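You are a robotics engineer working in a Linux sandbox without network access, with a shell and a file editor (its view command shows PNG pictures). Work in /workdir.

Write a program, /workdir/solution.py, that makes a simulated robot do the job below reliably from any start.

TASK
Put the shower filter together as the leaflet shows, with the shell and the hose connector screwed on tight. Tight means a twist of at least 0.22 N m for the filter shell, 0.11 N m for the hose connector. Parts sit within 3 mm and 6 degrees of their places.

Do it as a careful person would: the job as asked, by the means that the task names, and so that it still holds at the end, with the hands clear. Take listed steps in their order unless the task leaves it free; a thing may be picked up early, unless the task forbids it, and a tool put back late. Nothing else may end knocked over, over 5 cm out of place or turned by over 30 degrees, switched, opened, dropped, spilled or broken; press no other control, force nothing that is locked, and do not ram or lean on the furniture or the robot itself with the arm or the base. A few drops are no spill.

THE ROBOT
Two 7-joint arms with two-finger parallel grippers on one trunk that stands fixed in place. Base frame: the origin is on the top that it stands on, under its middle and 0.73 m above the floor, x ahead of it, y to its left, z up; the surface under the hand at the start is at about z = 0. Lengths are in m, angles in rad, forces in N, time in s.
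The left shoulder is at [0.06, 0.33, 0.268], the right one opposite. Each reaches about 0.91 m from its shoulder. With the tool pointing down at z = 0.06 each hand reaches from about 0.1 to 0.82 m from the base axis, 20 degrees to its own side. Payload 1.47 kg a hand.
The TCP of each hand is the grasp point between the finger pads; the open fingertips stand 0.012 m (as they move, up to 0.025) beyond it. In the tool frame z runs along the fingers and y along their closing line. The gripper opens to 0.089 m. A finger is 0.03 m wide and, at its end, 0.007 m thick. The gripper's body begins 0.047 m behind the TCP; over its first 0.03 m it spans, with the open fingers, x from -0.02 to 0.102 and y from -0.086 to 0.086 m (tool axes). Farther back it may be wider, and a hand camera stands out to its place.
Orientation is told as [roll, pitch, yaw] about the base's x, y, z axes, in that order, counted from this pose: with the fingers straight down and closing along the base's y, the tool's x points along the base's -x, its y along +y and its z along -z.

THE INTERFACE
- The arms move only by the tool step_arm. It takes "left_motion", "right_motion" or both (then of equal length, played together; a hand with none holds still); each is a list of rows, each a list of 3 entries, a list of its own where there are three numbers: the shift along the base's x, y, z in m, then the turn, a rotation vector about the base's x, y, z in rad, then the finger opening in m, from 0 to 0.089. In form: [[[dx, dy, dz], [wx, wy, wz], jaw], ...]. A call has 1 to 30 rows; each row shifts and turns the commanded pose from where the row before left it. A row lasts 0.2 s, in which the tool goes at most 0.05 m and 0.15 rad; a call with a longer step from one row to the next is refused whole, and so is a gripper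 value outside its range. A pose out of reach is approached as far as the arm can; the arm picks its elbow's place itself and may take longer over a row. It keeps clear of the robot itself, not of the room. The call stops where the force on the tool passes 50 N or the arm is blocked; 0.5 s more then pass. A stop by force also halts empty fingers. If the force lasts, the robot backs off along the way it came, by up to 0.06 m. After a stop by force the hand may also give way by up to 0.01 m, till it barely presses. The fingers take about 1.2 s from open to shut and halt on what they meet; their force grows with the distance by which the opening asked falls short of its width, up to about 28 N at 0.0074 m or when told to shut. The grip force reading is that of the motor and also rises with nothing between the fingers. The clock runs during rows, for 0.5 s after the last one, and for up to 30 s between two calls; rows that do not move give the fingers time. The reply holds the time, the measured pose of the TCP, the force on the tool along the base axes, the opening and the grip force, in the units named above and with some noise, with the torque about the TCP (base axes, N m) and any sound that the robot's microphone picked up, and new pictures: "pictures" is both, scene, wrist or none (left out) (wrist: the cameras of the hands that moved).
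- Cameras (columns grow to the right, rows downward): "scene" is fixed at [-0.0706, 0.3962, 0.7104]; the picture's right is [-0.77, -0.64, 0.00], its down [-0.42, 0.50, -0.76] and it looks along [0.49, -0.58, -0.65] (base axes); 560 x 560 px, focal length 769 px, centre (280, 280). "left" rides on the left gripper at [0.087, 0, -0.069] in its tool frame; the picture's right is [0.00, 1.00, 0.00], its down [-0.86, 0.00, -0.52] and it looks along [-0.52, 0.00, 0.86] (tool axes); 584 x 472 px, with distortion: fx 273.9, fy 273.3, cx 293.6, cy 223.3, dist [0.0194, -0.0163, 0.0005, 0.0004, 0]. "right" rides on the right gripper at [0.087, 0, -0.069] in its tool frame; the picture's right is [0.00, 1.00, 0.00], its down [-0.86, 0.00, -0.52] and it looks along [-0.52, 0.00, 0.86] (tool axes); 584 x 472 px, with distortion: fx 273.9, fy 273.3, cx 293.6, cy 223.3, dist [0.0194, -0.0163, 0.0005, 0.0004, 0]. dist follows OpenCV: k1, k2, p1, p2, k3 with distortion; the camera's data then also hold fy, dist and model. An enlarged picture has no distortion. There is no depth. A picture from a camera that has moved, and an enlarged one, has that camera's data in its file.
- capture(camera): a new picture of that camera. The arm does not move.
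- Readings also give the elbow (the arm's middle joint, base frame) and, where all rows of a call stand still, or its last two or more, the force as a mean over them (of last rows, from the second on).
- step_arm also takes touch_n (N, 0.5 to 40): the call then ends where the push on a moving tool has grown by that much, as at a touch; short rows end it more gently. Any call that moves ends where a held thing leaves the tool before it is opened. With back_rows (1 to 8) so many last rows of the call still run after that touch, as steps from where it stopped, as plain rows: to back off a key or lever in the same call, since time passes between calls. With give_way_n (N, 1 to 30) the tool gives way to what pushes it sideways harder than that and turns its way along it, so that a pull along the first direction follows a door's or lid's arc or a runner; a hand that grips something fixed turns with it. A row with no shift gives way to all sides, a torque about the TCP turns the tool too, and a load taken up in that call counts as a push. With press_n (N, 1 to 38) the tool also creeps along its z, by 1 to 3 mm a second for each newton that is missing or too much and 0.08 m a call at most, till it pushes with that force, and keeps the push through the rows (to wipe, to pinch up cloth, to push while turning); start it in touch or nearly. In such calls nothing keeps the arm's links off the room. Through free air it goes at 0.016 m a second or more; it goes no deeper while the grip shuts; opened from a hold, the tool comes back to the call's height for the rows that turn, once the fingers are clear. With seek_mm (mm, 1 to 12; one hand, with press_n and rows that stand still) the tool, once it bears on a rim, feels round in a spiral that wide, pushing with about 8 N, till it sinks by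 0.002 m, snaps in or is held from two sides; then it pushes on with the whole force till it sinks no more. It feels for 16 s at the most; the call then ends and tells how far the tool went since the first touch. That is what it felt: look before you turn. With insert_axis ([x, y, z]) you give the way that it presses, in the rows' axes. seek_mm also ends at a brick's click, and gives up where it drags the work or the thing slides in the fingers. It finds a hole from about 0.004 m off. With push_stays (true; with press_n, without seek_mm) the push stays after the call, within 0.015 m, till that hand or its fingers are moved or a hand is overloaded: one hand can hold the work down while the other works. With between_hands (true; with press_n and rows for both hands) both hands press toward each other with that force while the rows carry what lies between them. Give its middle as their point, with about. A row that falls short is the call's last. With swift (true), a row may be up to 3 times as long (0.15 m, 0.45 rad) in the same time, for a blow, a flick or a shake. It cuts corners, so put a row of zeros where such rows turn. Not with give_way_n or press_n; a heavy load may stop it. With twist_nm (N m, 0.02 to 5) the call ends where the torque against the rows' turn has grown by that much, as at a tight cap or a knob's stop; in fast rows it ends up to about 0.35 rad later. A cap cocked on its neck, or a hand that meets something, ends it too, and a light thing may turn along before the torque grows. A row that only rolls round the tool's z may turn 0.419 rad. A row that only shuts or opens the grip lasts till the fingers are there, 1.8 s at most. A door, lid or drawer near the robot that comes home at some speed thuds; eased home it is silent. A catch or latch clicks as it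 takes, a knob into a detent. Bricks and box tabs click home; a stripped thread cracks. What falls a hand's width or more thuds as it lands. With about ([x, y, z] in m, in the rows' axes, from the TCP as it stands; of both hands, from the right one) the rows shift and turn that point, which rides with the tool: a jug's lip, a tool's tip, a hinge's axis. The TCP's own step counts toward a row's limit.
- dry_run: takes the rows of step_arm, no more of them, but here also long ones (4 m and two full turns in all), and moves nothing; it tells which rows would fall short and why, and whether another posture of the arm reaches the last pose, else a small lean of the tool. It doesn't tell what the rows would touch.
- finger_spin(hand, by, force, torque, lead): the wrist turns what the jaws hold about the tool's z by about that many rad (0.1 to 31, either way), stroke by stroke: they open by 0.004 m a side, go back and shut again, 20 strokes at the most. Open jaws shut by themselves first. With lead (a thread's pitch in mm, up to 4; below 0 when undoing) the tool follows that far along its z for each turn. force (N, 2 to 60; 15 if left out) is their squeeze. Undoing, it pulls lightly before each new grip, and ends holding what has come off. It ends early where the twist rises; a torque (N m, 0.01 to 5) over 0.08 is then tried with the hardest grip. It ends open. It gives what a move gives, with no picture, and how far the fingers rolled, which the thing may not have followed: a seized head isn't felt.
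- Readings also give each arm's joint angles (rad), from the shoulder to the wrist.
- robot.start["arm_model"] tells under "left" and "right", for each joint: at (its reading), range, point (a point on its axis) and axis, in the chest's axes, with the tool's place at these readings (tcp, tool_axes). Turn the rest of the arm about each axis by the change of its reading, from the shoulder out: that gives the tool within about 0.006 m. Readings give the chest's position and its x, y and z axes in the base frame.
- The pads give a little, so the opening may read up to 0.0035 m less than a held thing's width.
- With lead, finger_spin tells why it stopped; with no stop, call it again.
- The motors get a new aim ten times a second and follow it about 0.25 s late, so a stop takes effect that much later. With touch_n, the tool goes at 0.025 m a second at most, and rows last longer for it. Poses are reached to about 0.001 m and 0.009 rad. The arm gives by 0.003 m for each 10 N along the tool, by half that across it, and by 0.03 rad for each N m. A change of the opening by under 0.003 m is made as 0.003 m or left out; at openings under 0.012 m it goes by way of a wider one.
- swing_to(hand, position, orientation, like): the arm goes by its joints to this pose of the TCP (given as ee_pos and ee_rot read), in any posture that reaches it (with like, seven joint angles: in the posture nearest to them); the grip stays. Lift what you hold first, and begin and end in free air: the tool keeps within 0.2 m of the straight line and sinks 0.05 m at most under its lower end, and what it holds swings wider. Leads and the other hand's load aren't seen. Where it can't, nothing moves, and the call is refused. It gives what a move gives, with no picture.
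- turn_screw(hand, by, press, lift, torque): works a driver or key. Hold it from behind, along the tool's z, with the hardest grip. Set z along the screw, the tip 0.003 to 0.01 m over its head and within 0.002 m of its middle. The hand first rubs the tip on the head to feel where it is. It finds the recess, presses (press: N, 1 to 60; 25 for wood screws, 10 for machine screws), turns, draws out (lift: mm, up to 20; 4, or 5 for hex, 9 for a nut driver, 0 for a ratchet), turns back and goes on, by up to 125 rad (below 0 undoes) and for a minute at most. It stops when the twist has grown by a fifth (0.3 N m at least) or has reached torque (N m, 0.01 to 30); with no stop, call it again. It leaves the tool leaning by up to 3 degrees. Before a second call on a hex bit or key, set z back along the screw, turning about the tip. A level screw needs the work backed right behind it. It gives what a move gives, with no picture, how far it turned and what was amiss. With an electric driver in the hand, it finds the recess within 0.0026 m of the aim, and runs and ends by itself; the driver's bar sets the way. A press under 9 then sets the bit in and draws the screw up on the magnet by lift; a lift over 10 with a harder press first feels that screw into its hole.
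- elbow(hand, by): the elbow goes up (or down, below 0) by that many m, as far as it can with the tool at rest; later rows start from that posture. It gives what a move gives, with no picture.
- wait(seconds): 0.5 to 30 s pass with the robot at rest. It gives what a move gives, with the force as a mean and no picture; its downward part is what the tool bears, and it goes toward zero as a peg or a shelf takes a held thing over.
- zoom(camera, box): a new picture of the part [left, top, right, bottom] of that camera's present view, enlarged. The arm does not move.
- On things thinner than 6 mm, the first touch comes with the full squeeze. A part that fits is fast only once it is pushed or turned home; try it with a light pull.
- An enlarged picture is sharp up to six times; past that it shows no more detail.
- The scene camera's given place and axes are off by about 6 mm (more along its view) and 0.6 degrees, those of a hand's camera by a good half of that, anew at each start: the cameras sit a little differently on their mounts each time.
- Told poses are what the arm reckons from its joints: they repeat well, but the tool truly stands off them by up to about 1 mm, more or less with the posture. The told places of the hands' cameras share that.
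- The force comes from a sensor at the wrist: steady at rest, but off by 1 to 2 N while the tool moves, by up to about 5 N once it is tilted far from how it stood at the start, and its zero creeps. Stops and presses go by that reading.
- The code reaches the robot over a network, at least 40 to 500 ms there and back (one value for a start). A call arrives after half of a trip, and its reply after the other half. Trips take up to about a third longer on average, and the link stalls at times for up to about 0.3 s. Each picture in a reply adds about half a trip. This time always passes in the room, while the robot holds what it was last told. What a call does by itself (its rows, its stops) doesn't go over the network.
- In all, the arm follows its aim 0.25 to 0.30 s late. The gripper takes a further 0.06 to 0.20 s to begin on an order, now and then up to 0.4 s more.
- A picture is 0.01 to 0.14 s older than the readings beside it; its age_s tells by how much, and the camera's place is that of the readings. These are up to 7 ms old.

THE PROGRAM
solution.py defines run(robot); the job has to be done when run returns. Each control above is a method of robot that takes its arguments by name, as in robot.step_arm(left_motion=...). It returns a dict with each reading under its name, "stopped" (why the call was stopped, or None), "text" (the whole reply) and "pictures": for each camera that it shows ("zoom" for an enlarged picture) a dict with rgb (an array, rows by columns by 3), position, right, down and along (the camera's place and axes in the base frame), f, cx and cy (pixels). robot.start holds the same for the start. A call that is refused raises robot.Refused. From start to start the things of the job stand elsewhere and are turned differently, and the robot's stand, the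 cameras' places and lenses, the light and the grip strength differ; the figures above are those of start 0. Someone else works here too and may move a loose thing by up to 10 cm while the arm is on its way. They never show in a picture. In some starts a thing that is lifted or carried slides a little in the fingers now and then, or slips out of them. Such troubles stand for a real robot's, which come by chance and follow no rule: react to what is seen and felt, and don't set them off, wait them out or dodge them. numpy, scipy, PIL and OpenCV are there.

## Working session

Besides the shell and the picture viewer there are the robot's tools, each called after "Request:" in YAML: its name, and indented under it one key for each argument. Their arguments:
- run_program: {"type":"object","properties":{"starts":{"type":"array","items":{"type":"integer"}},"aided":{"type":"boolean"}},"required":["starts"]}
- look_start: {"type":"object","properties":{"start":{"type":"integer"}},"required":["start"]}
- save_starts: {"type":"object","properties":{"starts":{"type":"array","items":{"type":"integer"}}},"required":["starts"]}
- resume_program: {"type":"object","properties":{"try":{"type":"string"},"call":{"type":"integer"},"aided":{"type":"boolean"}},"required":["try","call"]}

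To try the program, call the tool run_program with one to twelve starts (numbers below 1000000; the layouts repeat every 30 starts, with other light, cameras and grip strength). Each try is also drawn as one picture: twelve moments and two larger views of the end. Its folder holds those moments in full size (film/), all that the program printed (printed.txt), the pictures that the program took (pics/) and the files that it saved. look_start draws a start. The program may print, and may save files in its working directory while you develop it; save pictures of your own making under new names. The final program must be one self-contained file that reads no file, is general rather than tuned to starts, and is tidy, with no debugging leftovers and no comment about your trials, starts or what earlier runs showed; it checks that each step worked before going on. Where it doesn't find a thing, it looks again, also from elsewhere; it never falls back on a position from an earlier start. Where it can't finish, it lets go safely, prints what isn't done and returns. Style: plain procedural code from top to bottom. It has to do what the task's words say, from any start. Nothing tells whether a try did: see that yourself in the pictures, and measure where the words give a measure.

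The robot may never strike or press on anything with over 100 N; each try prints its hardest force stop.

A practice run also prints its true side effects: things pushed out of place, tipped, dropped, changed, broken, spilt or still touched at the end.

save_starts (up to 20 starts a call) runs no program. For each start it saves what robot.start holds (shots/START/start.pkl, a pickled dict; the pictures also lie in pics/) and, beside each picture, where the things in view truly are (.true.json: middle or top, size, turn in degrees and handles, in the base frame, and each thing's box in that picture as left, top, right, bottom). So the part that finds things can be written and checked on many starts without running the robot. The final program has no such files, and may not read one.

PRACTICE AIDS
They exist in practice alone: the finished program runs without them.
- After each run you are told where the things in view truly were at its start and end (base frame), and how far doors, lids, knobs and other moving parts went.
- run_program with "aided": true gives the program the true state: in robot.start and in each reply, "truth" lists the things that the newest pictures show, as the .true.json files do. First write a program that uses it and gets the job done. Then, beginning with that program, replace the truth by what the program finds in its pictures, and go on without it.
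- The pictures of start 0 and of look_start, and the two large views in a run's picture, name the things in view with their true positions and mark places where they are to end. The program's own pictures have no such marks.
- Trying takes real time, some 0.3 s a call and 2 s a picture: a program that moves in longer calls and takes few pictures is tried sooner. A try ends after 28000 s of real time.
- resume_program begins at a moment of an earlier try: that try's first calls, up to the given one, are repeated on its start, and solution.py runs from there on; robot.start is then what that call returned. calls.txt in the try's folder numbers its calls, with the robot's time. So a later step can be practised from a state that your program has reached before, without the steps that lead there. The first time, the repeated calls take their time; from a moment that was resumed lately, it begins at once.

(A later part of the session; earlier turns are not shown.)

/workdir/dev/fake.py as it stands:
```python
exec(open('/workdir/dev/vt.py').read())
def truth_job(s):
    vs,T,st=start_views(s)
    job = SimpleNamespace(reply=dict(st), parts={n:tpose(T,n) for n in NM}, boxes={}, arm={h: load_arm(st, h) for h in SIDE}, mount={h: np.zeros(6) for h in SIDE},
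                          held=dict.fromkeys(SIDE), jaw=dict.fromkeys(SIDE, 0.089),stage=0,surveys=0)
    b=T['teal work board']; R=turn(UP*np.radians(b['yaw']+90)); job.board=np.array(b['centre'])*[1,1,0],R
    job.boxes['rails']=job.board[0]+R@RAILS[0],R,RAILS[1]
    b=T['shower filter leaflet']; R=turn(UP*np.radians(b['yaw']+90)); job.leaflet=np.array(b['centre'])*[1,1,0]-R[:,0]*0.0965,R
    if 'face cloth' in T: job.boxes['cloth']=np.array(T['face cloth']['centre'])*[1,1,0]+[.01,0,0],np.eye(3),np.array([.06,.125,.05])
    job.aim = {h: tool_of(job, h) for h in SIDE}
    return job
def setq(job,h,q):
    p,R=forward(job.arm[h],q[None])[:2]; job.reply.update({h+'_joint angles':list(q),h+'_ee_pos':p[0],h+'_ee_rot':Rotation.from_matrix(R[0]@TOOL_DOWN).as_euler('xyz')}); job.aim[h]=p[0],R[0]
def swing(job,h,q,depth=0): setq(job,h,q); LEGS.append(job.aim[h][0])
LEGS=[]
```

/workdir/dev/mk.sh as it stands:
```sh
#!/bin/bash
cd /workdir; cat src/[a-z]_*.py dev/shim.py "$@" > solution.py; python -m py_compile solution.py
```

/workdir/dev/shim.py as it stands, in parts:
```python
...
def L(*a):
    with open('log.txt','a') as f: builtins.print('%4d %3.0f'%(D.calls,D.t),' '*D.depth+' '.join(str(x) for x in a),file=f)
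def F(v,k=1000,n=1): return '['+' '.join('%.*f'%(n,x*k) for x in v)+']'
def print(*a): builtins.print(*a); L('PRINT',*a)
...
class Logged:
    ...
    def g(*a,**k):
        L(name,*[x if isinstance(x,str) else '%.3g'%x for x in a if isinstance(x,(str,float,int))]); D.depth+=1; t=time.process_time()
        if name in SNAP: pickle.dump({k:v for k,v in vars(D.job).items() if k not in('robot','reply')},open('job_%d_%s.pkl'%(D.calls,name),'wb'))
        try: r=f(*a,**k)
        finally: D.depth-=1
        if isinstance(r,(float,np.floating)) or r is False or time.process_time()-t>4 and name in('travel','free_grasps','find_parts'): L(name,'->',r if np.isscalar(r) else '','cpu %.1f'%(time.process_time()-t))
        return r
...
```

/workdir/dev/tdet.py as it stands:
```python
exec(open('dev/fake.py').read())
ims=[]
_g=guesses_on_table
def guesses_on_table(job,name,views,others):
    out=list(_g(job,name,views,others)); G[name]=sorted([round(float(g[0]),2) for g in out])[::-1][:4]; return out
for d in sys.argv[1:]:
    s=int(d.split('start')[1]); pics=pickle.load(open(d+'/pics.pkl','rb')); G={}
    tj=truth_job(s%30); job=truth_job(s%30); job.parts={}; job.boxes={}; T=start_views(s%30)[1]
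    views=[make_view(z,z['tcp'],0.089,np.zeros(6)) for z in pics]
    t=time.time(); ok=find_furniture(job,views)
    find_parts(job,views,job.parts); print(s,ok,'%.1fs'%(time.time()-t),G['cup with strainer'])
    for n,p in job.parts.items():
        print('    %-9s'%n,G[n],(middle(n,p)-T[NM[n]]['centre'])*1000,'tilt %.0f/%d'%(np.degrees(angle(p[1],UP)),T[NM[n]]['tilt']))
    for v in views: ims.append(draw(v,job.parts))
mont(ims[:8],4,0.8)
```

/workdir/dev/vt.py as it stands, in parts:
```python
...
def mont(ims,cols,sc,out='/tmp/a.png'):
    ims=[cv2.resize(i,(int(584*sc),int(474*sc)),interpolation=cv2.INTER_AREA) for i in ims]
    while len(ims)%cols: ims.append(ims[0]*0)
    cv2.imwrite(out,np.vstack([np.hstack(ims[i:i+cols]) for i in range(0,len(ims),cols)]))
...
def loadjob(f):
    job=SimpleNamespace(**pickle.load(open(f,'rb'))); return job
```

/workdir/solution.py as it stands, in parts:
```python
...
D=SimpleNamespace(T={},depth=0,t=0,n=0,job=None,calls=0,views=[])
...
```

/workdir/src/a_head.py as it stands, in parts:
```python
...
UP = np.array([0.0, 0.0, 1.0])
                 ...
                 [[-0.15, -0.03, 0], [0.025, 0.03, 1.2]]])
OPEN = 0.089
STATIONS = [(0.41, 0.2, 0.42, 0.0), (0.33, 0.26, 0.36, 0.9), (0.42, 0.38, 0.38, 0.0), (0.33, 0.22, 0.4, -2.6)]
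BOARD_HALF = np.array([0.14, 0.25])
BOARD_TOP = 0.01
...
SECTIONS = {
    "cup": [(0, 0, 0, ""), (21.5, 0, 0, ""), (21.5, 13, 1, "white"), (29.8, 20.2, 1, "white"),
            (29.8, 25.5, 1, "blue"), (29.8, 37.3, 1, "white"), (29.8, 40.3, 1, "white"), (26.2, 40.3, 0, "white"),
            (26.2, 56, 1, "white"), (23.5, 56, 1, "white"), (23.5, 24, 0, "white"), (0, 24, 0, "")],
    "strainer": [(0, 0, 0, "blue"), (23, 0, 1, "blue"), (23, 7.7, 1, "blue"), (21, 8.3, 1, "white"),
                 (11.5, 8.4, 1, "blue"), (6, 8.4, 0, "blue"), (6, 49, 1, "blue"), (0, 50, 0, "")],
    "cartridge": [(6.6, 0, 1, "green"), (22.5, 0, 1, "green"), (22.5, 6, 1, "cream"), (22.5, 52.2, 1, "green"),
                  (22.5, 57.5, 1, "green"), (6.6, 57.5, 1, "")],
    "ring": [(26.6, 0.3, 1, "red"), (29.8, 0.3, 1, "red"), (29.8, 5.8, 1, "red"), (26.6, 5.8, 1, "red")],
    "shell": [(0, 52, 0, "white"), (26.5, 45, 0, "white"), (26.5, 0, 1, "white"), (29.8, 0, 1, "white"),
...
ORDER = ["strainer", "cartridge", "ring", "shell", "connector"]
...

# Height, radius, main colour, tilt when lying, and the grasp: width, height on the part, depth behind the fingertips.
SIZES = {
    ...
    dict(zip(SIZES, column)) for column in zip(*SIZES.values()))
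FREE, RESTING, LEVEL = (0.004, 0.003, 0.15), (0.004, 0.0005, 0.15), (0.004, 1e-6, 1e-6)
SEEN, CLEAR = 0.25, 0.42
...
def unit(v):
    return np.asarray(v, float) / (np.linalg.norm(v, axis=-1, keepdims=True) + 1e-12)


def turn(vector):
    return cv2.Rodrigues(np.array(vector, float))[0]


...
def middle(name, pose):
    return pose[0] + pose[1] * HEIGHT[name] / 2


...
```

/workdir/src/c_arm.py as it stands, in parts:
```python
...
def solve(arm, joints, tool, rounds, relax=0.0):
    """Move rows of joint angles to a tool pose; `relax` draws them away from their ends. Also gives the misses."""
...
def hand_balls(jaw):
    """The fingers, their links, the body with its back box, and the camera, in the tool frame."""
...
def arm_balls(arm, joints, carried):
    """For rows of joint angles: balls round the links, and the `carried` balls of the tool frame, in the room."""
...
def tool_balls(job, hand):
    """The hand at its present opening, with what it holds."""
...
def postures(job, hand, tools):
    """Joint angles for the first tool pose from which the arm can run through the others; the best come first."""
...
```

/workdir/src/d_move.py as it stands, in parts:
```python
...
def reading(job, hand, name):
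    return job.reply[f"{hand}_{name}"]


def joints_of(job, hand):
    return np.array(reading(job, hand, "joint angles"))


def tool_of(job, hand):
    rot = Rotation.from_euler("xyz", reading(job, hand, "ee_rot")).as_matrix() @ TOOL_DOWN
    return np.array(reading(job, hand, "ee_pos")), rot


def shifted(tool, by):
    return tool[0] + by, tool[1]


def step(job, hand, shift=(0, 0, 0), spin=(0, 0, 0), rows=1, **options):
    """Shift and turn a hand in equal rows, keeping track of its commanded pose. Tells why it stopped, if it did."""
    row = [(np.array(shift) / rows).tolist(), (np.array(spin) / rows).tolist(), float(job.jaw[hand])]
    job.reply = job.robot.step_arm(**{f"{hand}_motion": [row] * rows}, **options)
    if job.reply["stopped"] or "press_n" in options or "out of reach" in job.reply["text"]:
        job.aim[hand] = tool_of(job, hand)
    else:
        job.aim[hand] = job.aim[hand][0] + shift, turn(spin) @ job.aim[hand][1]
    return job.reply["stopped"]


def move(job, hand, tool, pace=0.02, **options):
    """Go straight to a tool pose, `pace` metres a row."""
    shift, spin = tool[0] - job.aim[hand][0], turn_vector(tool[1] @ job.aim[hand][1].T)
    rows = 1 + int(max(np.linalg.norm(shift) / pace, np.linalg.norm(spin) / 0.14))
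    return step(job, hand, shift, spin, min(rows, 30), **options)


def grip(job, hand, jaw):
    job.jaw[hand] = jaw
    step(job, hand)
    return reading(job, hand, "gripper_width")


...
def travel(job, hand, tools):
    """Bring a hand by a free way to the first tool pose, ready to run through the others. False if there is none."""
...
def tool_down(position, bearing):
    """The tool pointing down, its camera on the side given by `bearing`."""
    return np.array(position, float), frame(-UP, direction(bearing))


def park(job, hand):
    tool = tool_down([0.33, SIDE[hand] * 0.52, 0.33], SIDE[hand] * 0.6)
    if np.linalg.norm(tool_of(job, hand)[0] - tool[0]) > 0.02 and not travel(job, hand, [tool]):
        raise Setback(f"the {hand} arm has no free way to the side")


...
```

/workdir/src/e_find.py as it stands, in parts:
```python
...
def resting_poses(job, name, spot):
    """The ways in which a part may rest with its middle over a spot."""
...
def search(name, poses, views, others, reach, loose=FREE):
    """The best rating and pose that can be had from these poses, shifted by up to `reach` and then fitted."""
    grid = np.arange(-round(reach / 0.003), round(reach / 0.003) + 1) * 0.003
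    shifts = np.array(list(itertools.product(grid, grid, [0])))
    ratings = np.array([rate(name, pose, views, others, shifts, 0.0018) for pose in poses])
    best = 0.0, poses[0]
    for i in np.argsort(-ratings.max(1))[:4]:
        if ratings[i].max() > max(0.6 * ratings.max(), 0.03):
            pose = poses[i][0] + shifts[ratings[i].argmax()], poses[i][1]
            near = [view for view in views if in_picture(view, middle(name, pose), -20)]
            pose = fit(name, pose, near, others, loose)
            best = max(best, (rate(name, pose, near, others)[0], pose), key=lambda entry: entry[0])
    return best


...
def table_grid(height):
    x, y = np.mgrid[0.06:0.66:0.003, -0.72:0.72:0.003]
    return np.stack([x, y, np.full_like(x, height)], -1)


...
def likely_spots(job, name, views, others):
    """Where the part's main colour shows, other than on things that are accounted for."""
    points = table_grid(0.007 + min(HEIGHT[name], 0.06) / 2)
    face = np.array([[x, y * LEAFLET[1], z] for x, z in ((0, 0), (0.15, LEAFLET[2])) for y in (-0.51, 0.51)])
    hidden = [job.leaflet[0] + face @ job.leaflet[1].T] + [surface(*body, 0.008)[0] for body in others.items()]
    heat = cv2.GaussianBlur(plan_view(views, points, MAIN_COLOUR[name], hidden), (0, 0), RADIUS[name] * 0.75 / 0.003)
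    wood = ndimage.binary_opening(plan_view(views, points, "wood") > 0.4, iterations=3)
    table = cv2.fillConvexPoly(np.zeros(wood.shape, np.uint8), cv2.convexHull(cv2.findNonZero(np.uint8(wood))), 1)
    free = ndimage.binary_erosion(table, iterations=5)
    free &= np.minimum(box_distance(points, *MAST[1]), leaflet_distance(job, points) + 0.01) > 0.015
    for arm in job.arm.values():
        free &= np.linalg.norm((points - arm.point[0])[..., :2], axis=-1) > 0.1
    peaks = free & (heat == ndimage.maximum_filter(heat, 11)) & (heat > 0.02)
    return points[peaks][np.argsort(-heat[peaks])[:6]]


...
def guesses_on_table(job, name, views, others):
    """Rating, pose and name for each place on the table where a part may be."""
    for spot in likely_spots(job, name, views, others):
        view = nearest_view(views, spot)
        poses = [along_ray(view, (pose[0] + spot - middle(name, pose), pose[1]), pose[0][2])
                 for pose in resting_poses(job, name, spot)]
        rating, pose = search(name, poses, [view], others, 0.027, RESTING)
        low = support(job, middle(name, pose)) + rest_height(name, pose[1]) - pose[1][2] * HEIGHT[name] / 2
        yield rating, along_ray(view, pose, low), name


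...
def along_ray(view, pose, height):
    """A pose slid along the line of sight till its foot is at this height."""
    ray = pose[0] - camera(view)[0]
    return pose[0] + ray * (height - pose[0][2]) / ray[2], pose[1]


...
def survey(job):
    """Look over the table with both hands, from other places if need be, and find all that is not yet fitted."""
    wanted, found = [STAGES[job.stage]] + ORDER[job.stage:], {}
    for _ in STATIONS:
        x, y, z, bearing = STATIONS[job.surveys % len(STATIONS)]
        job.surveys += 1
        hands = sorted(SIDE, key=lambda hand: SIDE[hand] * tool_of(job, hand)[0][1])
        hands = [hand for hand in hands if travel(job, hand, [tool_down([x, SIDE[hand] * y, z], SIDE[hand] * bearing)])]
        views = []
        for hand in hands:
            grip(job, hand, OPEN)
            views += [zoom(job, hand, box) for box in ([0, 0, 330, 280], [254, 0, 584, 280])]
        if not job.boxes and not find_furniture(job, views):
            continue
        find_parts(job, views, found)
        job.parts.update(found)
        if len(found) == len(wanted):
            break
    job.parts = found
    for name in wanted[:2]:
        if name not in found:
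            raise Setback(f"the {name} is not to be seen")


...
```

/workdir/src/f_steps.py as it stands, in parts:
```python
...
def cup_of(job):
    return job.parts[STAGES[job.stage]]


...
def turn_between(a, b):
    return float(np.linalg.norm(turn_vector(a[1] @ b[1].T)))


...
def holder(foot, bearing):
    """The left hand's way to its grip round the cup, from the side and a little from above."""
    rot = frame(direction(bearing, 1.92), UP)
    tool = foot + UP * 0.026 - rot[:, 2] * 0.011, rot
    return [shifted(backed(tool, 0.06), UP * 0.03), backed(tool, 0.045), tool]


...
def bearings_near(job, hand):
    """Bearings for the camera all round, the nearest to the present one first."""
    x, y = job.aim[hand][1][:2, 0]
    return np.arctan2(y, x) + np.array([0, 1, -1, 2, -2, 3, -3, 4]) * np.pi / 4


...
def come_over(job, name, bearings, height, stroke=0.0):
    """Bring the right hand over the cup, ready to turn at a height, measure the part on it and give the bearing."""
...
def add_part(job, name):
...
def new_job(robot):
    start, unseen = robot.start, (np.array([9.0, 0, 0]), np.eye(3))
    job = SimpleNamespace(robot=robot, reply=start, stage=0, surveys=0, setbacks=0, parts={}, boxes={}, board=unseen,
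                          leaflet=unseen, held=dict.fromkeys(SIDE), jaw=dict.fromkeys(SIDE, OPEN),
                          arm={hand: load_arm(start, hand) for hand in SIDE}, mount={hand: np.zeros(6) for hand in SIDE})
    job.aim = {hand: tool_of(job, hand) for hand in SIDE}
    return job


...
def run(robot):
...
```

```bash
cd /workdir && python - <<'E'
p='src/a_head.py'; s=open(p).read()
a=s.index('    "cup": [(0, 0'); b=s.index('    "ring": [(26.6')
s=s[:a]+'''    "cup": [(0, 0, 0, ""), (21.5, 0, 0, ""), (21.5, 13, 1, "white"), (29.8, 20.2, 1, "white"),
            (29.8, 25.6, 1, "blue"), (29.8, 37.4, 1, "white"), (29.8, 39.8, 1, "white"), (26.2, 39.8, 0, "white"),
            (26.2, 55.8, 1, "white"), (23.4, 55.8, 1, "white"), (23.4, 24, 0, "white"), (0, 24, 0, "")],
    "strainer": [(0, 0, 0, "blue"), (22.85, 0.4, 1, "blue"), (22.85, 7.4, 1, "blue"), (21, 8.2, 1, "white"),
                 (11.5, 8.3, 1, "blue"), (5.9, 8.3, 0, "blue"), (6, 48.8, 1, "blue"), (0, 50, 0, "")],
    "cartridge": [(6.6, 0.4, 1, "green"), (22.3, 0.4, 1, "green"), (22.3, 5.6, 1, "cream"), (22.3, 52.3, 1, "green"),
                  (22.3, 57.2, 1, "green"), (6.6, 57.2, 1, "")],
'''+s[b:]
a=s.index('# Height, radius'); b=s.index('FREE, RESTING')
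s=s[:a]+'''# Height, radius, main colour and its height, tilt when lying, and the grasp: width, height, depth behind the fingertips.
SIZES = {
    "cup": (0.056, 0.03, "white", 0.036, 1.6, 0.059, 0.034, 0.011),
    "strainer": (0.05, 0.023, "blue", 0.015, 1.95, 0.012, 0.042, 0.008),
    "cartridge": (0.058, 0.0225, "green", 0.05, 1.57, 0.044, 0.042, 0.011),
    "ring": (0.006, 0.03, "red", 0.003, 1.57, 0.035, 0.0026, 0.0),
    "shell": (0.069, 0.03, "white", 0.036, 1.57, 0.059, 0.036, 0.012),
    "connector": (0.035, 0.015, "steel", 0.017, 1.8, 0.03, 0.01, 0.007),
    "cup with strainer": (0.074, 0.03, "white", 0.036, 1.6, 0.059, 0.034, 0.011),
    "cup with cartridge": (0.09, 0.03, "green", 0.087, 1.65, 0.059, 0.036, 0.008),
    "cup with ring": (0.09, 0.03, "green", 0.087, 1.6, 0.059, 0.036, 0.008),
    "cup with shell": (0.115, 0.03, "white", 0.075, 1.57, 0.059, 0.08, 0.012),
    "cup with connector": (0.141, 0.03, "white", 0.075, 1.57, 0.059, 0.089, 0.009),
}
HEIGHT, RADIUS, MAIN_COLOUR, COLOUR_HEIGHT, LYING_TILT, WIDTH, GRASP_HEIGHT, GRASP_DEPTH = (
    dict(zip(SIZES, column)) for column in zip(*SIZES.values()))
'''+s[b:]
s=s.replace("STATIONS = [(0.41, 0.2, 0.42, 0.0), (0.33, 0.26, 0.36, 0.9), (0.42, 0.38, 0.38, 0.0), (0.33, 0.22, 0.4, -2.6)]",
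"STATIONS = [(0.41, 0.2, 0.42, 0.0), (0.34, 0.17, 0.36, 0.5), (0.42, 0.38, 0.38, 0.0), (0.33, 0.22, 0.4, -2.6)]")
open(p,'w').write(s)
p='src/e_find.py'; s=open(p).read()
s=s.replace("points = table_grid(0.007 + min(HEIGHT[name], 0.06) / 2)","points = table_grid(0.007 + COLOUR_HEIGHT[name])")
s=s.replace("""        poses = [along_ray(view, (pose[0] + spot - middle(name, pose), pose[1]), pose[0][2])
                 for pose in resting_poses(job, name, spot)]""","""        poses = [along_ray(view, (spot - axis * COLOUR_HEIGHT[name], axis), foot[2])
                 for foot, axis in resting_poses(job, name, spot)]""")
s=s.replace("""    for _ in STATIONS:
        x, y, z, bearing = STATIONS[job.surveys % len(STATIONS)]
        job.surveys += 1
""","""    for x, y, z, bearing in STATIONS + job.setbacks % 3 * np.array([-0.015, 0.025, -0.015, 0.1]):
""")
s=s.replace("""    for i in np.argsort(-ratings.max(1))[:4]:
        if ratings[i].max() > max(0.6 * ratings.max(), 0.03):""","""    for i in {0, *np.argsort(-ratings.max(1))[:4]}:
        if ratings[i].max() > max(0.6 * ratings.max(), 0.03):""")
open(p,'w').write(s)
p='src/f_steps.py'; s=open(p).read()
s=s.replace("surveys=0, ","")
open(p,'w').write(s)
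E
cat > dev/res.py <<'E'
# res.py jobfile [code]: solution.py that goes on from a saved job
import sys,base64,subprocess
b=base64.b64encode(open(sys.argv[1],'rb').read())
code=sys.argv[2] if len(sys.argv)>2 else "for name in ORDER[job.stage:]: add_part(job,name)"
if code.endswith('.py'): code=open(code).read()
open('/tmp/res.py','w').write(f'''
import base64
def MAIN(robot):
    job=D.job=SimpleNamespace(**pickle.loads(base64.b64decode({b!r})),robot=robot); D.calls={int(sys.argv[1].split('job_')[1].split('_')[0])}
    job.reply=robot.wait(seconds=0.5)
    exec({code!r},globals()|dict(job=job,robot=robot))
''')
subprocess.run(['dev/mk.sh','/tmp/res.py'])
E
python dev/tdet.py runs/016_start{17,0,12}
python dev/res.py runs/018_start1/job_107_add_part.pkl; sed -n '105,110p' runs/018_start1/calls.txt | cut -c1-150
```

```text
17 True 20.0s [0.48, 0.4, 0.09, 0.05]
    shell     [0.82, 0.3, 0.05, 0.05] [-4.81  7.26  0.01] tilt 1/0
    cartridge [0.72, 0.03, 0.03, 0.03] [-3.74 -0.39  0.56] tilt 3/0
    cup       [0.66, 0.54, 0.1, 0.06] [-2.84 -0.18  0.83] tilt 90/90
    ring      [0.77, 0.06, 0.04, 0.03] [-5.69  8.42  0.1 ] tilt 1/0
    connector [0.49, 0.21, 0.18, 0.18] [-2.37  0.52  0.08] tilt 2/0
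    strainer  [0.42, 0.03, 0.03, 0.0] [-3.03  0.15 -0.36] tilt 23/24
0 True 16.8s [0.44, 0.17, 0.15, 0.05]
    shell     [0.82, 0.6, 0.2, 0.05] [-5.41 -3.94 -0.19] tilt 1/0
    cartridge [0.79, 0.0, 0.0, 0.0] [-5.7  -3.3   0.48] tilt 2/0
    cup       [0.73, 0.62, 0.14, 0.09] [0.08 0.52 0.62] tilt 20/18
    ring      [0.76, 0.14, 0.12, 0.05] [-7.99 -3.87  0.07] tilt 1/0
    strainer  [0.56, 0.03, 0.03, 0.02] [-6.36 -2.59 -0.  ] tilt 0/0
    connector [0.4, 0.09, 0.08, 0.0] [-3.71 -5.03  1.06] tilt 102/109
12 True 18.5s [0.45, 0.16, 0.09, 0.03]
    shell     [0.8, 0.64, 0.08, 0.06] [ 1.76  4.42 -0.42] tilt 0/0
    cartridge [0.77, 0.03, 0.03, 0.02] [-3.06 -3.11  1.01] tilt 4/0
    cup       [0.75, 0.61, 0.13, 0.05] [-0.1  -0.3   4.72] tilt 15/0
    ring      [0.7, 0.04, 0.04, 0.0] [-1.97  4.21  1.44] tilt 3/0
    strainer  [0.66, 0.02, 0.0, 0.0] [-3.58  8.58 -0.  ] tilt 1/0
    connector [0.48, 0.28, 0.13, 0.06] [ 0.91  7.16 -0.26] tilt 1/0
105 188.5 s step_arm
106 190.8 s step_arm
107 192.2 s step_arm
108 193.1 s step_arm
109 194.3 s step_arm
110 195.2 s step_arm
```

Request:
resume_program:
  try: "018_start1"
  call: 107
  aided: true

```text
start 1: the program crashed; ended at 446 s after 122 calls; force stops 0; side effects: filter cup is still touched; filter seal is still touched; picture: runs/019_start1/film.png
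truly, at the start (base frame, m): filter cup middle [0.286, -0.003, 0.038], turned 12.0 degrees; strainer middle [0.137, 0.036, 0.035], turned -12.0 degrees; pleated cartridge middle [0.322, 0.176, 0.039], turned -94.0 degrees; sealing ring middle [0.203, -0.106, 0.02], turned -94.0 degrees; filter shell middle [0.362, -0.111, 0.045], turned 50.0 degrees; hose connector middle [0.357, 0.102, 0.028], turned 127.0 degrees; shower filter leaflet middle [0.551, 0.086, 0.133], turned -91.0 degrees; teal work board middle [0.267, 0.015, 0.009], turned -94.0 degrees; face cloth middle [0.412, 0.543, 0.018], its own corners [[0.47, 0.545, 0.003], [0.446, 0.441, 0.018], [0.392, 0.421, 0.029], [0.469, 0.659, 0.003]], 29% lying open
truly, at the end (base frame, m): filter cup middle [0.283, -0.006, 0.038], turned -72.0 degrees; pleated cartridge middle [0.282, -0.006, 0.071], turned -178.0 degrees; sealing ring middle [0.284, -0.005, 0.053], turned 177.0 degrees; filter shell middle [0.283, -0.006, 0.092], turned 76.0 degrees; hose connector middle [0.356, 0.102, 0.028], turned 127.0 degrees; teal work board middle [0.267, 0.015, 0.009], turned -94.0 degrees; shower filter leaflet middle [0.551, 0.086, 0.133], turned -91.0 degrees
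Traceback (most recent call last):
  File "solution.py", line 1457, in run
    try: MAIN(Logged(robot))
         ~~~~^^^^^^^^^^^^^^^
  File "solution.py", line 1466, in MAIN
    exec('for name in ORDER[job.stage:]: add_part(job,name)',globals()|dict(job=job,robot=robot))
    ~~~~^^^^^^^^^^^^^^^^^^^^^^^^^^^^^^^^^^^^^^^^^^^^^^^^^^^^^^^^^^^^^^^^^^^^^^^^^^^^^^^^^^^^^^^^^
  File "<string>", line 1, in <module>
  File "solution.py", line 1421, in g
    try: r=f(*a,**k)
           ~^^^^^^^^
  File "solution.py", line 1320, in add_part
    tighten(job, name)
    ~~~~~~~^^^^^^^^^^^
  File "solution.py", line 1421, in g
    try: r=f(*a,**k)
           ~^^^^^^^^
  File "solution.py", line 1289, in tighten
    bearing = come_over(job, name, [np.arctan2(*hold[1][1::-1, 2]) + stroke / 2], 0.11, stroke)
  File "solution.py", line 1193, in come_over
    x, y = reach_first(job, "right", runs)[0][1][:2, 0]
           ~~~~~~~~~~~^^^^^^^^^^^^^^^^^^^^
  File "solution.py", line 1018, in reach_first
    raise Setback(f"the {hand} hand finds no free way to its work")
<run_path>.Setback: the right hand finds no free way to its work
```

```bash
cd /workdir && cat > dev/lg <<'E'
#!/bin/bash
# lg run [from] [to]: the log without plain moves
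awk -v a=${2:-0} -v b=${3:-99999} '$1>=a && $1<=b' /workdir/runs/$1/log.txt | grep -v "\.swing.*g[0-4]$\| travel [lr]\|free_grasps [lr]\|examine\|check_hold\|\.step_ .  .*g[0-4]$" | sed 's/stopped in row/row/; s/ (right hand)//; s/ (left hand)//; s/-\?0\.00 -\?0\.00 //; s/  */ /g' | cut -c1-${W:-210}
E
chmod +x dev/lg; dev/lg 019_start1 | head -90
```

```text
 108 193 .wait r [287.2 -2.8 149.5] [2.54] F[-0.3 -0.1 0.0] M[0.00 -0.05 0.00] w20.0 g0
 108 193 add_part ring
 108 193 take ring
 111 196 SEE ring 0.79 1 [203.3 -106.2 17.0] tilt 0.0 err[0.3 -0.2 -0.0] t0
 112 196 SEE cup with cartridge 0.68 1 [287.1 -2.9 10.0] tilt 0.0 err[0.1 -0.9 -0.0] t0
 114 202 .step_ r touch=4 [203.1 -105.8 43.2] [2.62] F[-0.3 -0.2 0.1] M[0.02 -0.05 0.01] w20.0 g0 ring[203 -106 20] y-94 t0 cup[287 -2 38] y12 t0
 119 208 HELD ring 0.69 [202.7 -105.4 65.5] tilt 2.7 err[-1.2 0.6 -2.5] t1 d[-1.5 0.1 2.0] was [204.0 -106.1 67.5] tilt 0.1 err[-0.0 -0.1 -0.5] t1
 119 208 put_on right ring
 124 214 HELD ring 0.69 [243.6 22.0 119.4] tilt 1.4 err[-1.4 0.9 -2.6] t2 d[-0.8 -0.7 0.7] was [243.9 21.0 120.2] tilt 0.0 err[-1.1 0.0 -1.8] t2
 125 214 SEE cup with cartridge 0.69 1 [287.0 -2.6 10.0] tilt 0.0 err[0.0 -0.6 -0.0] t0
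 127 220 .step_ r touch=2.5 [286.5 -2.9 129.0] [-0.01 0.05 2.62] F[-0.1 0.0 0.0] M[0.00 -0.02 0.00] w35.2 g0 ring[288 -3 106] y-94 t2 cup[287 -2 38] y12 t0
 129 223 seat_ring
 131 224 SEE cup with cartridge 0.46 1 [287.1 -2.4 10.0] tilt 0.0 err[0.1 -0.4 -0.0] t0
 132 224 SEE ring 0.02 1 [298.4 -15.1 100.9] tilt 2.9 err[12.6 -12.0 40.9] t15
 135 229 SEE ring 0.69 2 [286.7 -2.4 59.6] tilt 17.4 err[0.0 0.0 -0.6] t15
 137 231 SEE cup with cartridge 0.60 1 [287.1 -3.0 10.0] tilt 0.0 err[0.1 -1.0 -0.0] t0
 138 231 SEE ring 0.72 1 [286.3 -1.8 58.4] tilt 15.8 err[-0.3 0.6 -1.7] t15
 141 236 SEE ring 0.75 2 [286.4 -2.2 58.9] tilt 15.4 err[-0.2 0.3 -1.2] t15
 141 236 press_on ring -0.956 0.055 4
 144 242 .step_ r touch=3 [287.0 -3.6 99.7] [2.19] F[0.0 -0.1 -0.1] M[0.02 -0.01 0.01] w54.8 g0 ring[286 -3 63] y-93 t15 cup[287 -2 38] y12 t0
 145 246 .step_ r touch=2.5 [287.5 -3.5 89.1] [2.19] F[0.5 0.5 0.3] M[0.03 -0.05 0.01] w54.8 g0 ring[286 -3 65] y-94 t9 cup[287 -3 38] y12 t1 row 13: TOUCH
 146 248 .step_ r press=4 [287.4 -3.0 83.2] [2.19] F[1.2 1.0 1.3] M[0.04 -0.05 0.00] w55.2 g1 ring[285 -3 63] y-94 t12 cup[286 -2 38] y13 t0
 146 248 press_on -> 0.005606251617720992 cpu 0.0
 149 251 SEE cup with cartridge 0.56 1 [286.5 -3.1 10.0] tilt 0.0 err[0.5 -1.1 -0.0] t0
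 150 251 SEE ring 0.75 1 [285.6 -1.8 57.4] tilt 15.4 err[-0.9 0.6 -1.7] t16
 153 256 SEE ring 0.78 2 [285.7 -2.1 58.3] tilt 16.2 err[-0.8 0.2 -0.9] t16
 155 258 SEE cup with cartridge 0.58 1 [286.4 -3.0 10.0] tilt 0.0 err[0.4 -1.0 -0.0] t0
 156 258 SEE ring 0.74 1 [285.3 -1.8 57.5] tilt 16.8 err[-1.2 0.4 -1.7] t16
 159 263 SEE ring 0.78 2 [285.9 -1.9 58.3] tilt 16.4 err[-0.6 0.4 -0.8] t16
 159 263 press_on ring -0.702 0.055 6
 162 269 .step_ r touch=3 [286.0 -3.1 99.8] [2.44] F[-0.2 -0.1 -0.1] M[0.02 -0.04 0.00] w54.8 g0 ring[286 -3 62] y-94 t16 cup[286 -2 38] y13 t0
 163 272 .step_ r touch=2.5 [286.8 -3.0 89.4] [2.44] F[0.6 0.0 0.5] M[0.07 -0.07 -0.01] w54.8 g0 ring[285 -3 63] y-96 t11 cup[286 -2 38] y13 t0 row 13: TOUCH
 164 274 .step_ r press=6 [287.0 -3.3 80.7] [2.44] F[1.3 1.7 2.1] M[0.12 -0.08 0.00] w55.2 g2 ring[285 -3 62] y-96 t12 cup[286 -3 38] y14 t1
 164 274 press_on -> 0.003106251985507319 cpu 0.0
 167 278 SEE cup with cartridge 0.58 1 [286.1 -3.1 10.0] tilt 0.0 err[0.1 -1.1 -0.0] t0
 168 278 SEE ring 0.76 1 [285.2 -2.0 56.7] tilt 14.9 err[-1.1 0.4 -0.4] t14
 171 282 SEE ring 0.80 2 [285.4 -2.1 57.4] tilt 15.3 err[-1.0 0.2 0.3] t14
 173 284 SEE cup with cartridge 0.58 1 [285.9 -2.8 10.0] tilt 0.0 err[-0.1 -0.8 -0.0] t0
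 174 284 SEE ring 0.75 1 [284.8 -1.8 56.4] tilt 14.2 err[-1.5 0.6 -0.7] t14
 177 289 SEE ring 0.78 2 [285.6 -1.8 56.9] tilt 15.0 err[-0.8 0.6 -0.2] t14
 177 289 press_on ring -0.485 0.055 9
 180 295 .step_ r touch=3 [285.3 -3.3 97.6] [2.65] F[-0.1 -0.2 -0.2] M[0.03 -0.03 0.01] w54.8 g0 ring[286 -3 60] y-96 t14 cup[286 -2 38] y14 t0
 181 298 .step_ r touch=2.5 [285.2 -3.2 91.0] [2.65] F[0.3 0.6 0.0] M[0.02 -0.03 0.01] w54.8 g1 ring[285 -3 61] y-96 t15 cup[286 -3 38] y14 t1 row 9: TOUCH
 182 300 .step_ r press=9 [285.5 -3.5 77.2] [0.01 0.00 2.65] F[-0.7 -1.3 7.1] M[-0.17 0.11 0.00] w55.5 g3 ring[284 -5 56] y-98 t6 cup[284 -4 38] y15 t0
 182 300 press_on -> -0.00039374843329541276 cpu 0.0
 184 303 add_part shell
 184 303 take shell
 187 306 SEE shell 0.68 1 [362.7 -111.3 10.0] tilt 0.0 err[0.7 -0.3 -0.5] t0
 188 306 SEE cup with ring 0.67 1 [286.5 -6.8 10.3] tilt 3.5 err[0.9 -1.3 0.2] t0
 190 312 .step_ r touch=4 [362.9 -112.0 54.1] [2.62] F[-0.1 -0.1 -0.2] M[0.02 -0.03 0.00] w72.8 g0 shel[362 -111 45] y50 t0 cup[284 -5 38] y14 t0
 191 314 .step_ r [363.1 -111.8 54.5] [2.62] F[-0.2 -0.1 0.1] M[0.00 0.00 0.00] w58.4 g25 shel[362 -111 45] y50 t0 cup[284 -5 38] y14 t0
 192 316 .step_ r [362.6 -111.4 104.9] [2.62] F[-0.2 -0.2 -0.7] M[0.04 -0.04 0.01] w58.4 g25 shel[362 -111 95] y50 t0 cup[284 -5 38] y14 t0
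 193 316 HELD shell 0.54 [361.6 -110.4 59.7] tilt 0.1 err[-0.3 0.5 -0.8] t0 d[-0.7 -0.1 0.7] was [362.2 -110.9 60.4] tilt 0.0 err[0.2 0.1 -0.1] t0
 193 316 put_on right shell
 193 316 travel -> False cpu 0.1
 193 316 travel -> False cpu 0.1
 193 316 travel -> False cpu 0.1
 193 316 travel -> False cpu 0.1
 194 323 .swing r [310.1 39.9 164.6] [0.01 -0.00 1.05] F[-0.1 -0.3 -0.8] M[0.05 -0.01 0.01] w58.4 g26 shel[310 41 147] y-41 t0 cup[284 -5 38] y14 t0
 195 323 HELD shell 0.63 [310.3 40.6 112.5] tilt 0.6 err[0.4 -0.7 -1.0] t0 d[-0.1 0.2 7.6] was [310.5 40.4 120.1] tilt 0.2 err[0.6 -0.7 6.6] t0
 196 323 SEE cup with ring 0.71 1 [283.2 -6.2 10.0] tilt 0.0 err[-0.8 -1.2 -0.0] t0
 197 326 .step_ r [283.0 -7.2 172.9] [-0.00 0.01 1.04] F[-0.1 -0.1 -0.7] M[0.03 -0.02 0.01] w58.4 g25 shel[283 -7 156] y-41 t0 cup[284 -5 38] y14 t0
 198 333 .step_ r touch=2.5 [282.6 -7.4 116.6] [-0.00 0.01 1.04] F[0.1 -0.2 0.2] M[-0.03 0.04 0.01] w58.4 g26 shel[283 -7 100] y-41 t0 cup[283 -7 38] y15 t0 row 29: TOUCH
 199 344 .step_ r press=5 twist=0.08 [283.5 -6.8 115.0] [-0.01 0.01 3.13] F[0.4 2.0 2.4] M[0.16 -0.10 0.01] w58.4 g25 shel[283 -6 98] y78 t0 cup[283 -6 38] y-17 t0
 201 347 run_down shell
 201 347 travel -> False cpu 0.1
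 201 347 travel -> False cpu 0.1
 201 347 travel -> False cpu 0.1
 201 347 travel -> False cpu 0.1
 203 353 SEE shell 0.74 1 [282.4 -6.1 62.7] tilt 0.1 err[0.5 -0.2 -0.8] t0
 206 357 SEE shell 0.80 2 [282.4 -6.3 62.9] tilt 0.1 err[0.5 -0.2 -0.6] t0
 209 364 .step_ r touch=4 [282.6 -6.5 109.0] [1.56] F[-0.1 -0.2 0.1] M[0.04 -0.02 0.00] w72.8 g0 shel[282 -6 98] y78 t0 cup[282 -6 38] y-17 t0
 210 366 .step_ r [282.6 -6.5 108.8] [1.56] F[0.1 -0.3 0.2] M[0.05 0.01 0.00] w58.4 g25 shel[282 -6 98] y78 t0 cup[282 -6 38] y-17 t0
 211 376 .step_ r press=4 twist=0.07 [282.8 -6.6 107.0] [0.01 0.00 -2.64] F[0.6 -1.3 4.1] M[0.03 -0.01 0.02] w58.4 g25 shel[282 -7 96] y-162 t0 cup[283 -7 38] y-33 t0
 214 386 .step_ r [282.6 -7.3 105.5] [1.57] F[0.0 -0.2 0.3] M[0.03 0.00 0.00] w59.2 g25 shel[283 -7 96] y-163 t0 cup[282 -7 38] y-33 t0
 215 397 .step_ r press=4 twist=0.07 [282.8 -6.5 103.6] [-2.64] F[0.6 -1.2 4.0] M[-0.01 -0.03 0.01] w59.2 g26 shel[283 -7 94] y-43 t0 cup[283 -7 38] y-54 t0
 218 407 .step_ r [282.7 -6.7 102.1] [1.57] F[0.3 -0.3 0.2] M[0.03 0.02 0.00] w59.2 g25 shel[283 -7 94] y-44 t0 cup[283 -7 38] y-54 t0
 219 417 .step_ r press=4 twist=0.07 [283.2 -6.2 100.3] [-2.64] F[1.4 1.0 3.1] M[0.07 -0.10 0.01] w59.2 g25 shel[283 -6 92] y76 t0 cup[283 -6 38] y-72 t0
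 223 428 tighten shell
 227 441 .step_ l touch=4 [289.6 45.9 54.6] [0.01 1.22 1.45] F[-0.2 0.4 0.4] M[0.01 0.00 0.04] w88.4 g0 shel[283 -6 92] y76 t0 cup[283 -6 38] y-72 t0
 228 444 .step_ l touch=4 [284.4 3.7 39.5] [0.01 1.22 1.45] F[-0.3 0.4 0.1] M[-0.04 -0.01 0.06] w88.4 g0 shel[283 -6 92] y76 t0 cup[283 -6 38] y-72 t0
 229 446 .step_ l [284.3 4.0 39.7] [0.01 1.22 1.45] F[-0.3 0.3 0.3] M[-0.03 -0.01 0.04] w58.8 g26 shel[283 -6 92] y76 t0 cup[283 -6 38] y-72 t0
 229 446 travel -> False cpu 0.1
 229 446 Traceback (most recent call last):
 229 446 END cpu 17
```

View /workdir/runs/019_start1/film.png

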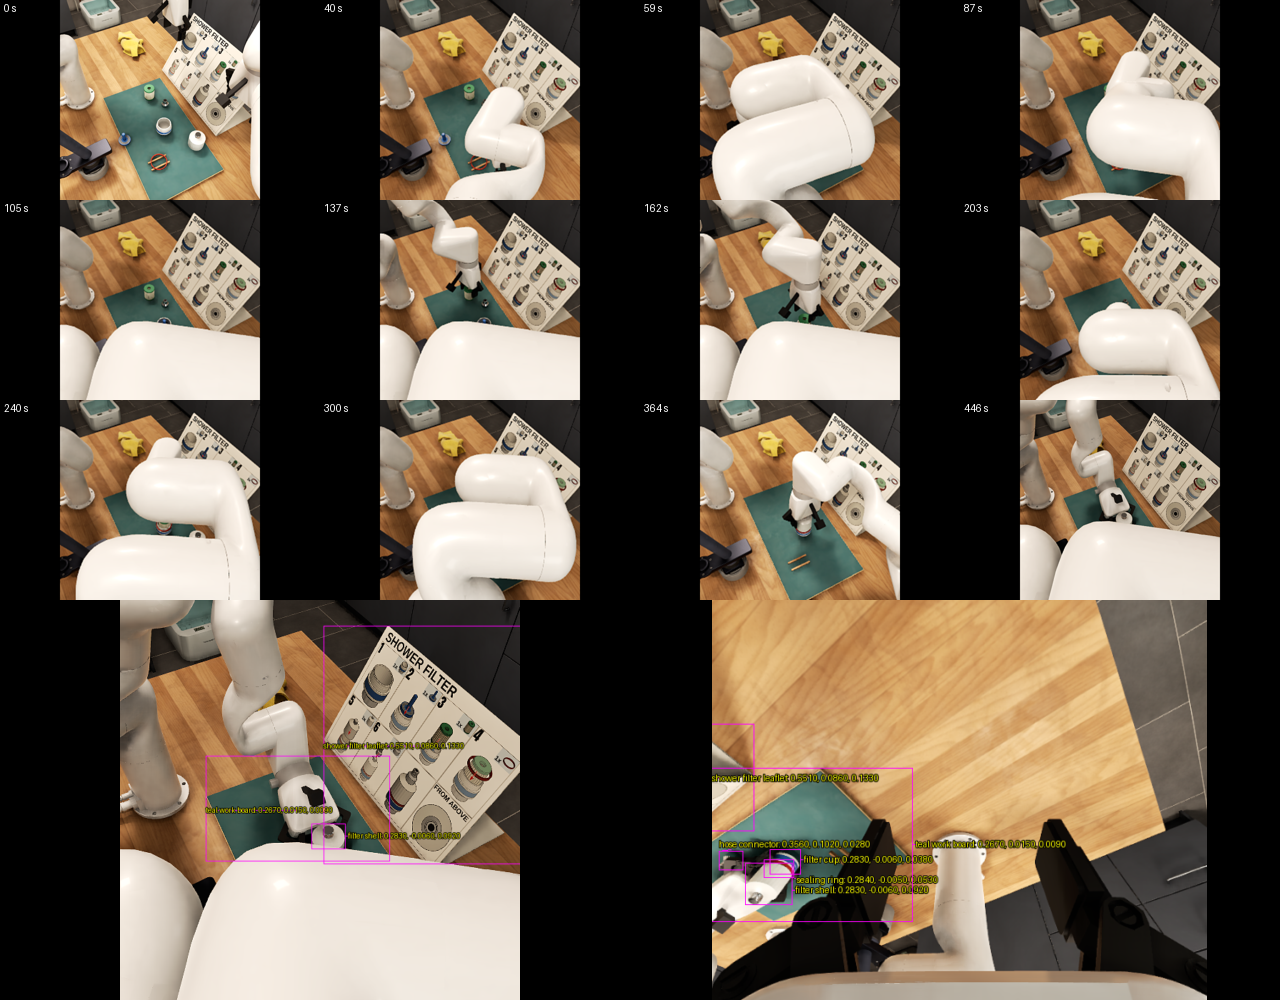

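```bash
cd /workdir && python - <<'E'
exec(open('dev/vt.py').read())
fs=[sorted(glob.glob('runs/019_start1/v%04d_*.pkl'%c))[i] for c,i in ((119,0),(141,0),(141,1),(153,1),(177,1),(188,0),(196,0),(206,1))]
ims=[cv2.imdecode(pickle.load(open(f,'rb'))['png'],1) for f in fs]
mont([i[90:390,110:480] if k not in(0,5) else i for k,i in enumerate(ims)],4,0.62)
E
cat > /tmp/t.py <<'E'
exec(open('dev/fake.py').read())
job=loadjob('runs/019_start1/job_223_tighten.pkl'); job.reply=truth_job(1).reply
park(job,'left');park(job,'right'); foot=cup_of(job)[0]; h=holder(foot,-1.7); print(travel(job,'left',h))
q=solve(job.arm['left'],joints_of(job,'left')[None],h[2],20)[0][0]; setq(job,'left',q); print(q); job.reply['left_gripper_width']=0.059
fixed,sizes=arm_balls(job.arm['left'],q[None],tool_balls(job,'left'))
for z,jaw in ((0.166,0.089),(0.093,0.073),(0.133,0.044)):
  for b in np.arange(-1.2,1.3,0.3):
    t=tool_down(foot+UP*z,-1.7+b); out=t[0]-job.arm['right'].point[0]
    qq,m=solve(job.arm['right'],np.array([[np.arctan2(out[1],out[0])*job.arm['right'].axis[0,2],0,0,2.2,0,1,0]]),t,40)
    c,r=arm_balls(job.arm['right'],qq,hand_balls(jaw)); d=cdist(c[0],fixed[0])-r[:,None]-sizes
    print(z,'%.1f'%b,qq[0],'arm %.3f'%d[:19].min(),np.unravel_index(d[:19].argmin(),d[:19].shape),'hand %.3f'%d[19:].min(),len(postures(job,'right',[t])))
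print(tool_balls(job,'left')[d[:19].min(0).argmin()-19],len(sizes))
E
python /tmp/t.py | sed 's/np.int64//g'
```

```text
True
[ 1.24  0.47 -0.74  2.69  1.97  1.47 -2.93]
0.166 -1.2 [ 1.06 -0.19 -0.09  2.4  -0.02  0.93 -2.4 ] arm 0.047 ((17), (9)) hand -0.005 33
0.166 -0.9 [ 1.07 -0.19 -0.1   2.4  -0.02  0.93 -2.7 ] arm 0.047 ((17), (9)) hand 0.004 27
0.166 -0.6 [ 1.09 -0.19 -0.12  2.4  -0.03  0.93 -2.99] arm 0.047 ((17), (9)) hand 0.018 28
0.166 -0.3 [ 0.85 -0.19  0.11  2.4   0.03  0.93  2.95] arm 0.047 ((17), (9)) hand 0.031 34
0.166 0.0 [ 0.86 -0.19  0.1   2.4   0.02  0.93  2.65] arm 0.047 ((17), (9)) hand 0.042 43
0.166 0.3 [ 0.88 -0.19  0.09  2.4   0.02  0.93  2.35] arm 0.047 ((17), (9)) hand 0.031 37
0.166 0.6 [ 0.89 -0.19  0.07  2.4   0.02  0.93  2.05] arm 0.047 ((17), (9)) hand 0.018 34
0.166 0.9 [ 0.91 -0.19  0.06  2.4   0.01  0.93  1.76] arm 0.047 ((17), (9)) hand 0.004 35
0.166 1.2 [ 0.92 -0.19  0.05  2.4   0.01  0.93  1.46] arm 0.047 ((17), (9)) hand -0.005 34
0.093 -1.2 [ 1.01 -0.05 -0.04  2.5  -0.    0.7  -2.41] arm 0.070 ((17), (12)) hand -0.011 34
0.093 -0.9 [ 1.01 -0.05 -0.04  2.5  -0.    0.7  -2.71] arm 0.070 ((17), (12)) hand -0.007 27
0.093 -0.6 [ 1.02 -0.05 -0.05  2.5  -0.    0.7  -3.01] arm 0.070 ((17), (12)) hand 0.004 11
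0.093 -0.3 [ 0.92 -0.05  0.05  2.5   0.    0.7   2.97] arm 0.070 ((17), (12)) hand 0.010 24
0.093 0.0 [ 0.93 -0.05  0.04  2.5   0.    0.7   2.67] arm 0.070 ((17), (12)) hand 0.010 35
0.093 0.3 [ 0.93 -0.05  0.04  2.5   0.    0.7   2.37] arm 0.070 ((17), (12)) hand 0.010 32
0.093 0.6 [ 0.94 -0.05  0.03  2.5   0.    0.7   2.07] arm 0.070 ((17), (12)) hand 0.004 32
0.093 0.9 [ 0.94 -0.05  0.03  2.5   0.    0.7   1.77] arm 0.070 ((17), (12)) hand -0.007 35
0.093 1.2 [ 0.95 -0.05  0.02  2.5   0.    0.7   1.47] arm 0.070 ((17), (12)) hand -0.011 36
0.133 -1.2 [ 1.04 -0.14 -0.07  2.45 -0.01  0.82 -2.4 ] arm 0.061 ((17), (12)) hand -0.001 34
0.133 -0.9 [ 1.05 -0.14 -0.08  2.45 -0.01  0.82 -2.7 ] arm 0.061 ((17), (12)) hand 0.002 30
0.133 -0.6 [ 1.06 -0.14 -0.09  2.45 -0.02  0.82 -3.  ] arm 0.061 ((17), (12)) hand 0.010 23
0.133 -0.3 [ 0.88 -0.14  0.09  2.45  0.02  0.82  2.96] arm 0.061 ((17), (12)) hand 0.017 29
0.133 0.0 [ 0.89 -0.14  0.08  2.45  0.01  0.82  2.66] arm 0.061 ((17), (12)) hand 0.026 39
0.133 0.3 [ 0.9  -0.13  0.07  2.45  0.01  0.82  2.36] arm 0.061 ((17), (12)) hand 0.017 34
0.133 0.6 [ 0.91 -0.13  0.06  2.45  0.01  0.82  2.06] arm 0.061 ((17), (12)) hand 0.010 33
0.133 0.9 [ 0.92 -0.13  0.05  2.45  0.01  0.82  1.76] arm 0.061 ((17), (12)) hand 0.002 35
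0.133 1.2 [ 0.93 -0.13  0.04  2.45  0.01  0.82  1.46] arm 0.061 ((17), (12)) hand -0.001 36
[ 0.1  -0.01 -0.07  0.01] 199
```

View /tmp/a.png

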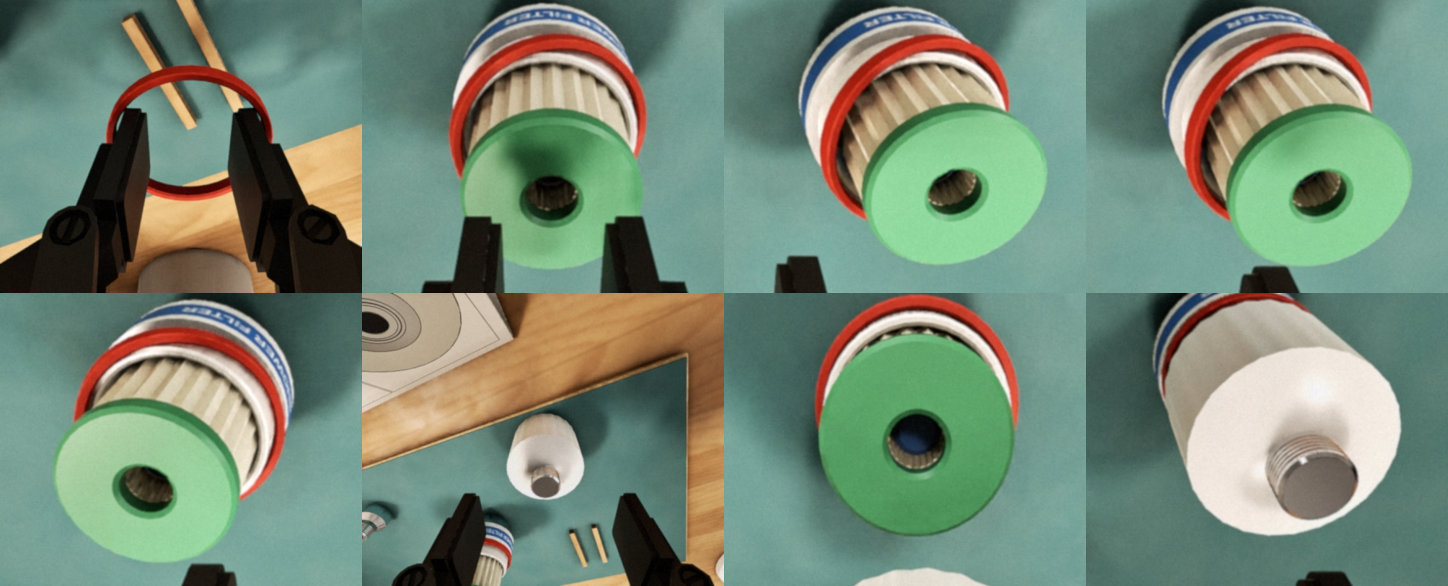

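```bash
cd /workdir && python - <<'E'
p='src/d_move.py'; s=open(p).read()
a=s.index('    if job.reply["stopped"] or "press_n"'); b=s.index('def move(')
s=s[:a]+'''    tool, force = tool_of(job, hand), np.array(reading(job, hand, "wrist_force"))
    job.aim[hand] = job.aim[hand][0] + shift, turn(spin) @ job.aim[hand][1]
    if "press_n" in options:
        job.aim[hand] = shifted(tool, -UP * GIVE * force[2])
    elif job.reply["stopped"] or np.linalg.norm(job.aim[hand][0] - tool[0]) > 0.0015 + GIVE * np.linalg.norm(force):
        job.aim[hand] = tool
    return job.reply["stopped"]


'''+s[b:]
open(p,'w').write(s)
p='src/a_head.py'; s=open(p).read()
s=s.replace("OPEN = 0.089\n","OPEN = 0.089\nGIVE = 0.00038\n")
open(p,'w').write(s)
E
cat > /tmp/e1.py <<'E'
come_over(job, "ring", bearings_near(job, "right"), 0.07)
x, y = job.parts["ring"][1][:2]; low=unit([x,y,0])
bs = sorted(np.arctan2(y, x) + np.array([0.5, -0.5]) * np.pi, key=lambda b: turn_between(tool_down(UP, b), D.job.aim["right"]))
foot=cup_of(job)[0]; L('low',F(low,1,2))
jaw,off=JAW,OFF
grip(job,'right',jaw); move(job,'right',tool_down(foot+low*off+UP*0.13,bs[0])); move(job,'right',tool_down(foot+low*off+UP*0.086,bs[0]),0.005)
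for i in range(22):
    step(job,'right',-UP*0.001,rows=2,touch_n=15)
    if reading(job,'right','wrist_force')[2]>12: break
step(job,'right',UP*0.05,rows=10,touch_n=15)
E
sed 's/JAW/0.054/;s/OFF/0.0005/' /tmp/e1.py > /tmp/e.py; python dev/res.py runs/019_start1/job_129_seat_ring.pkl /tmp/e.py; sed -n '127,130p' runs/019_start1/calls.txt
```

```text
127 220.0 s step_arm
128 221.6 s step_arm
129 222.9 s step_arm
130 224.1 s swing_to
```

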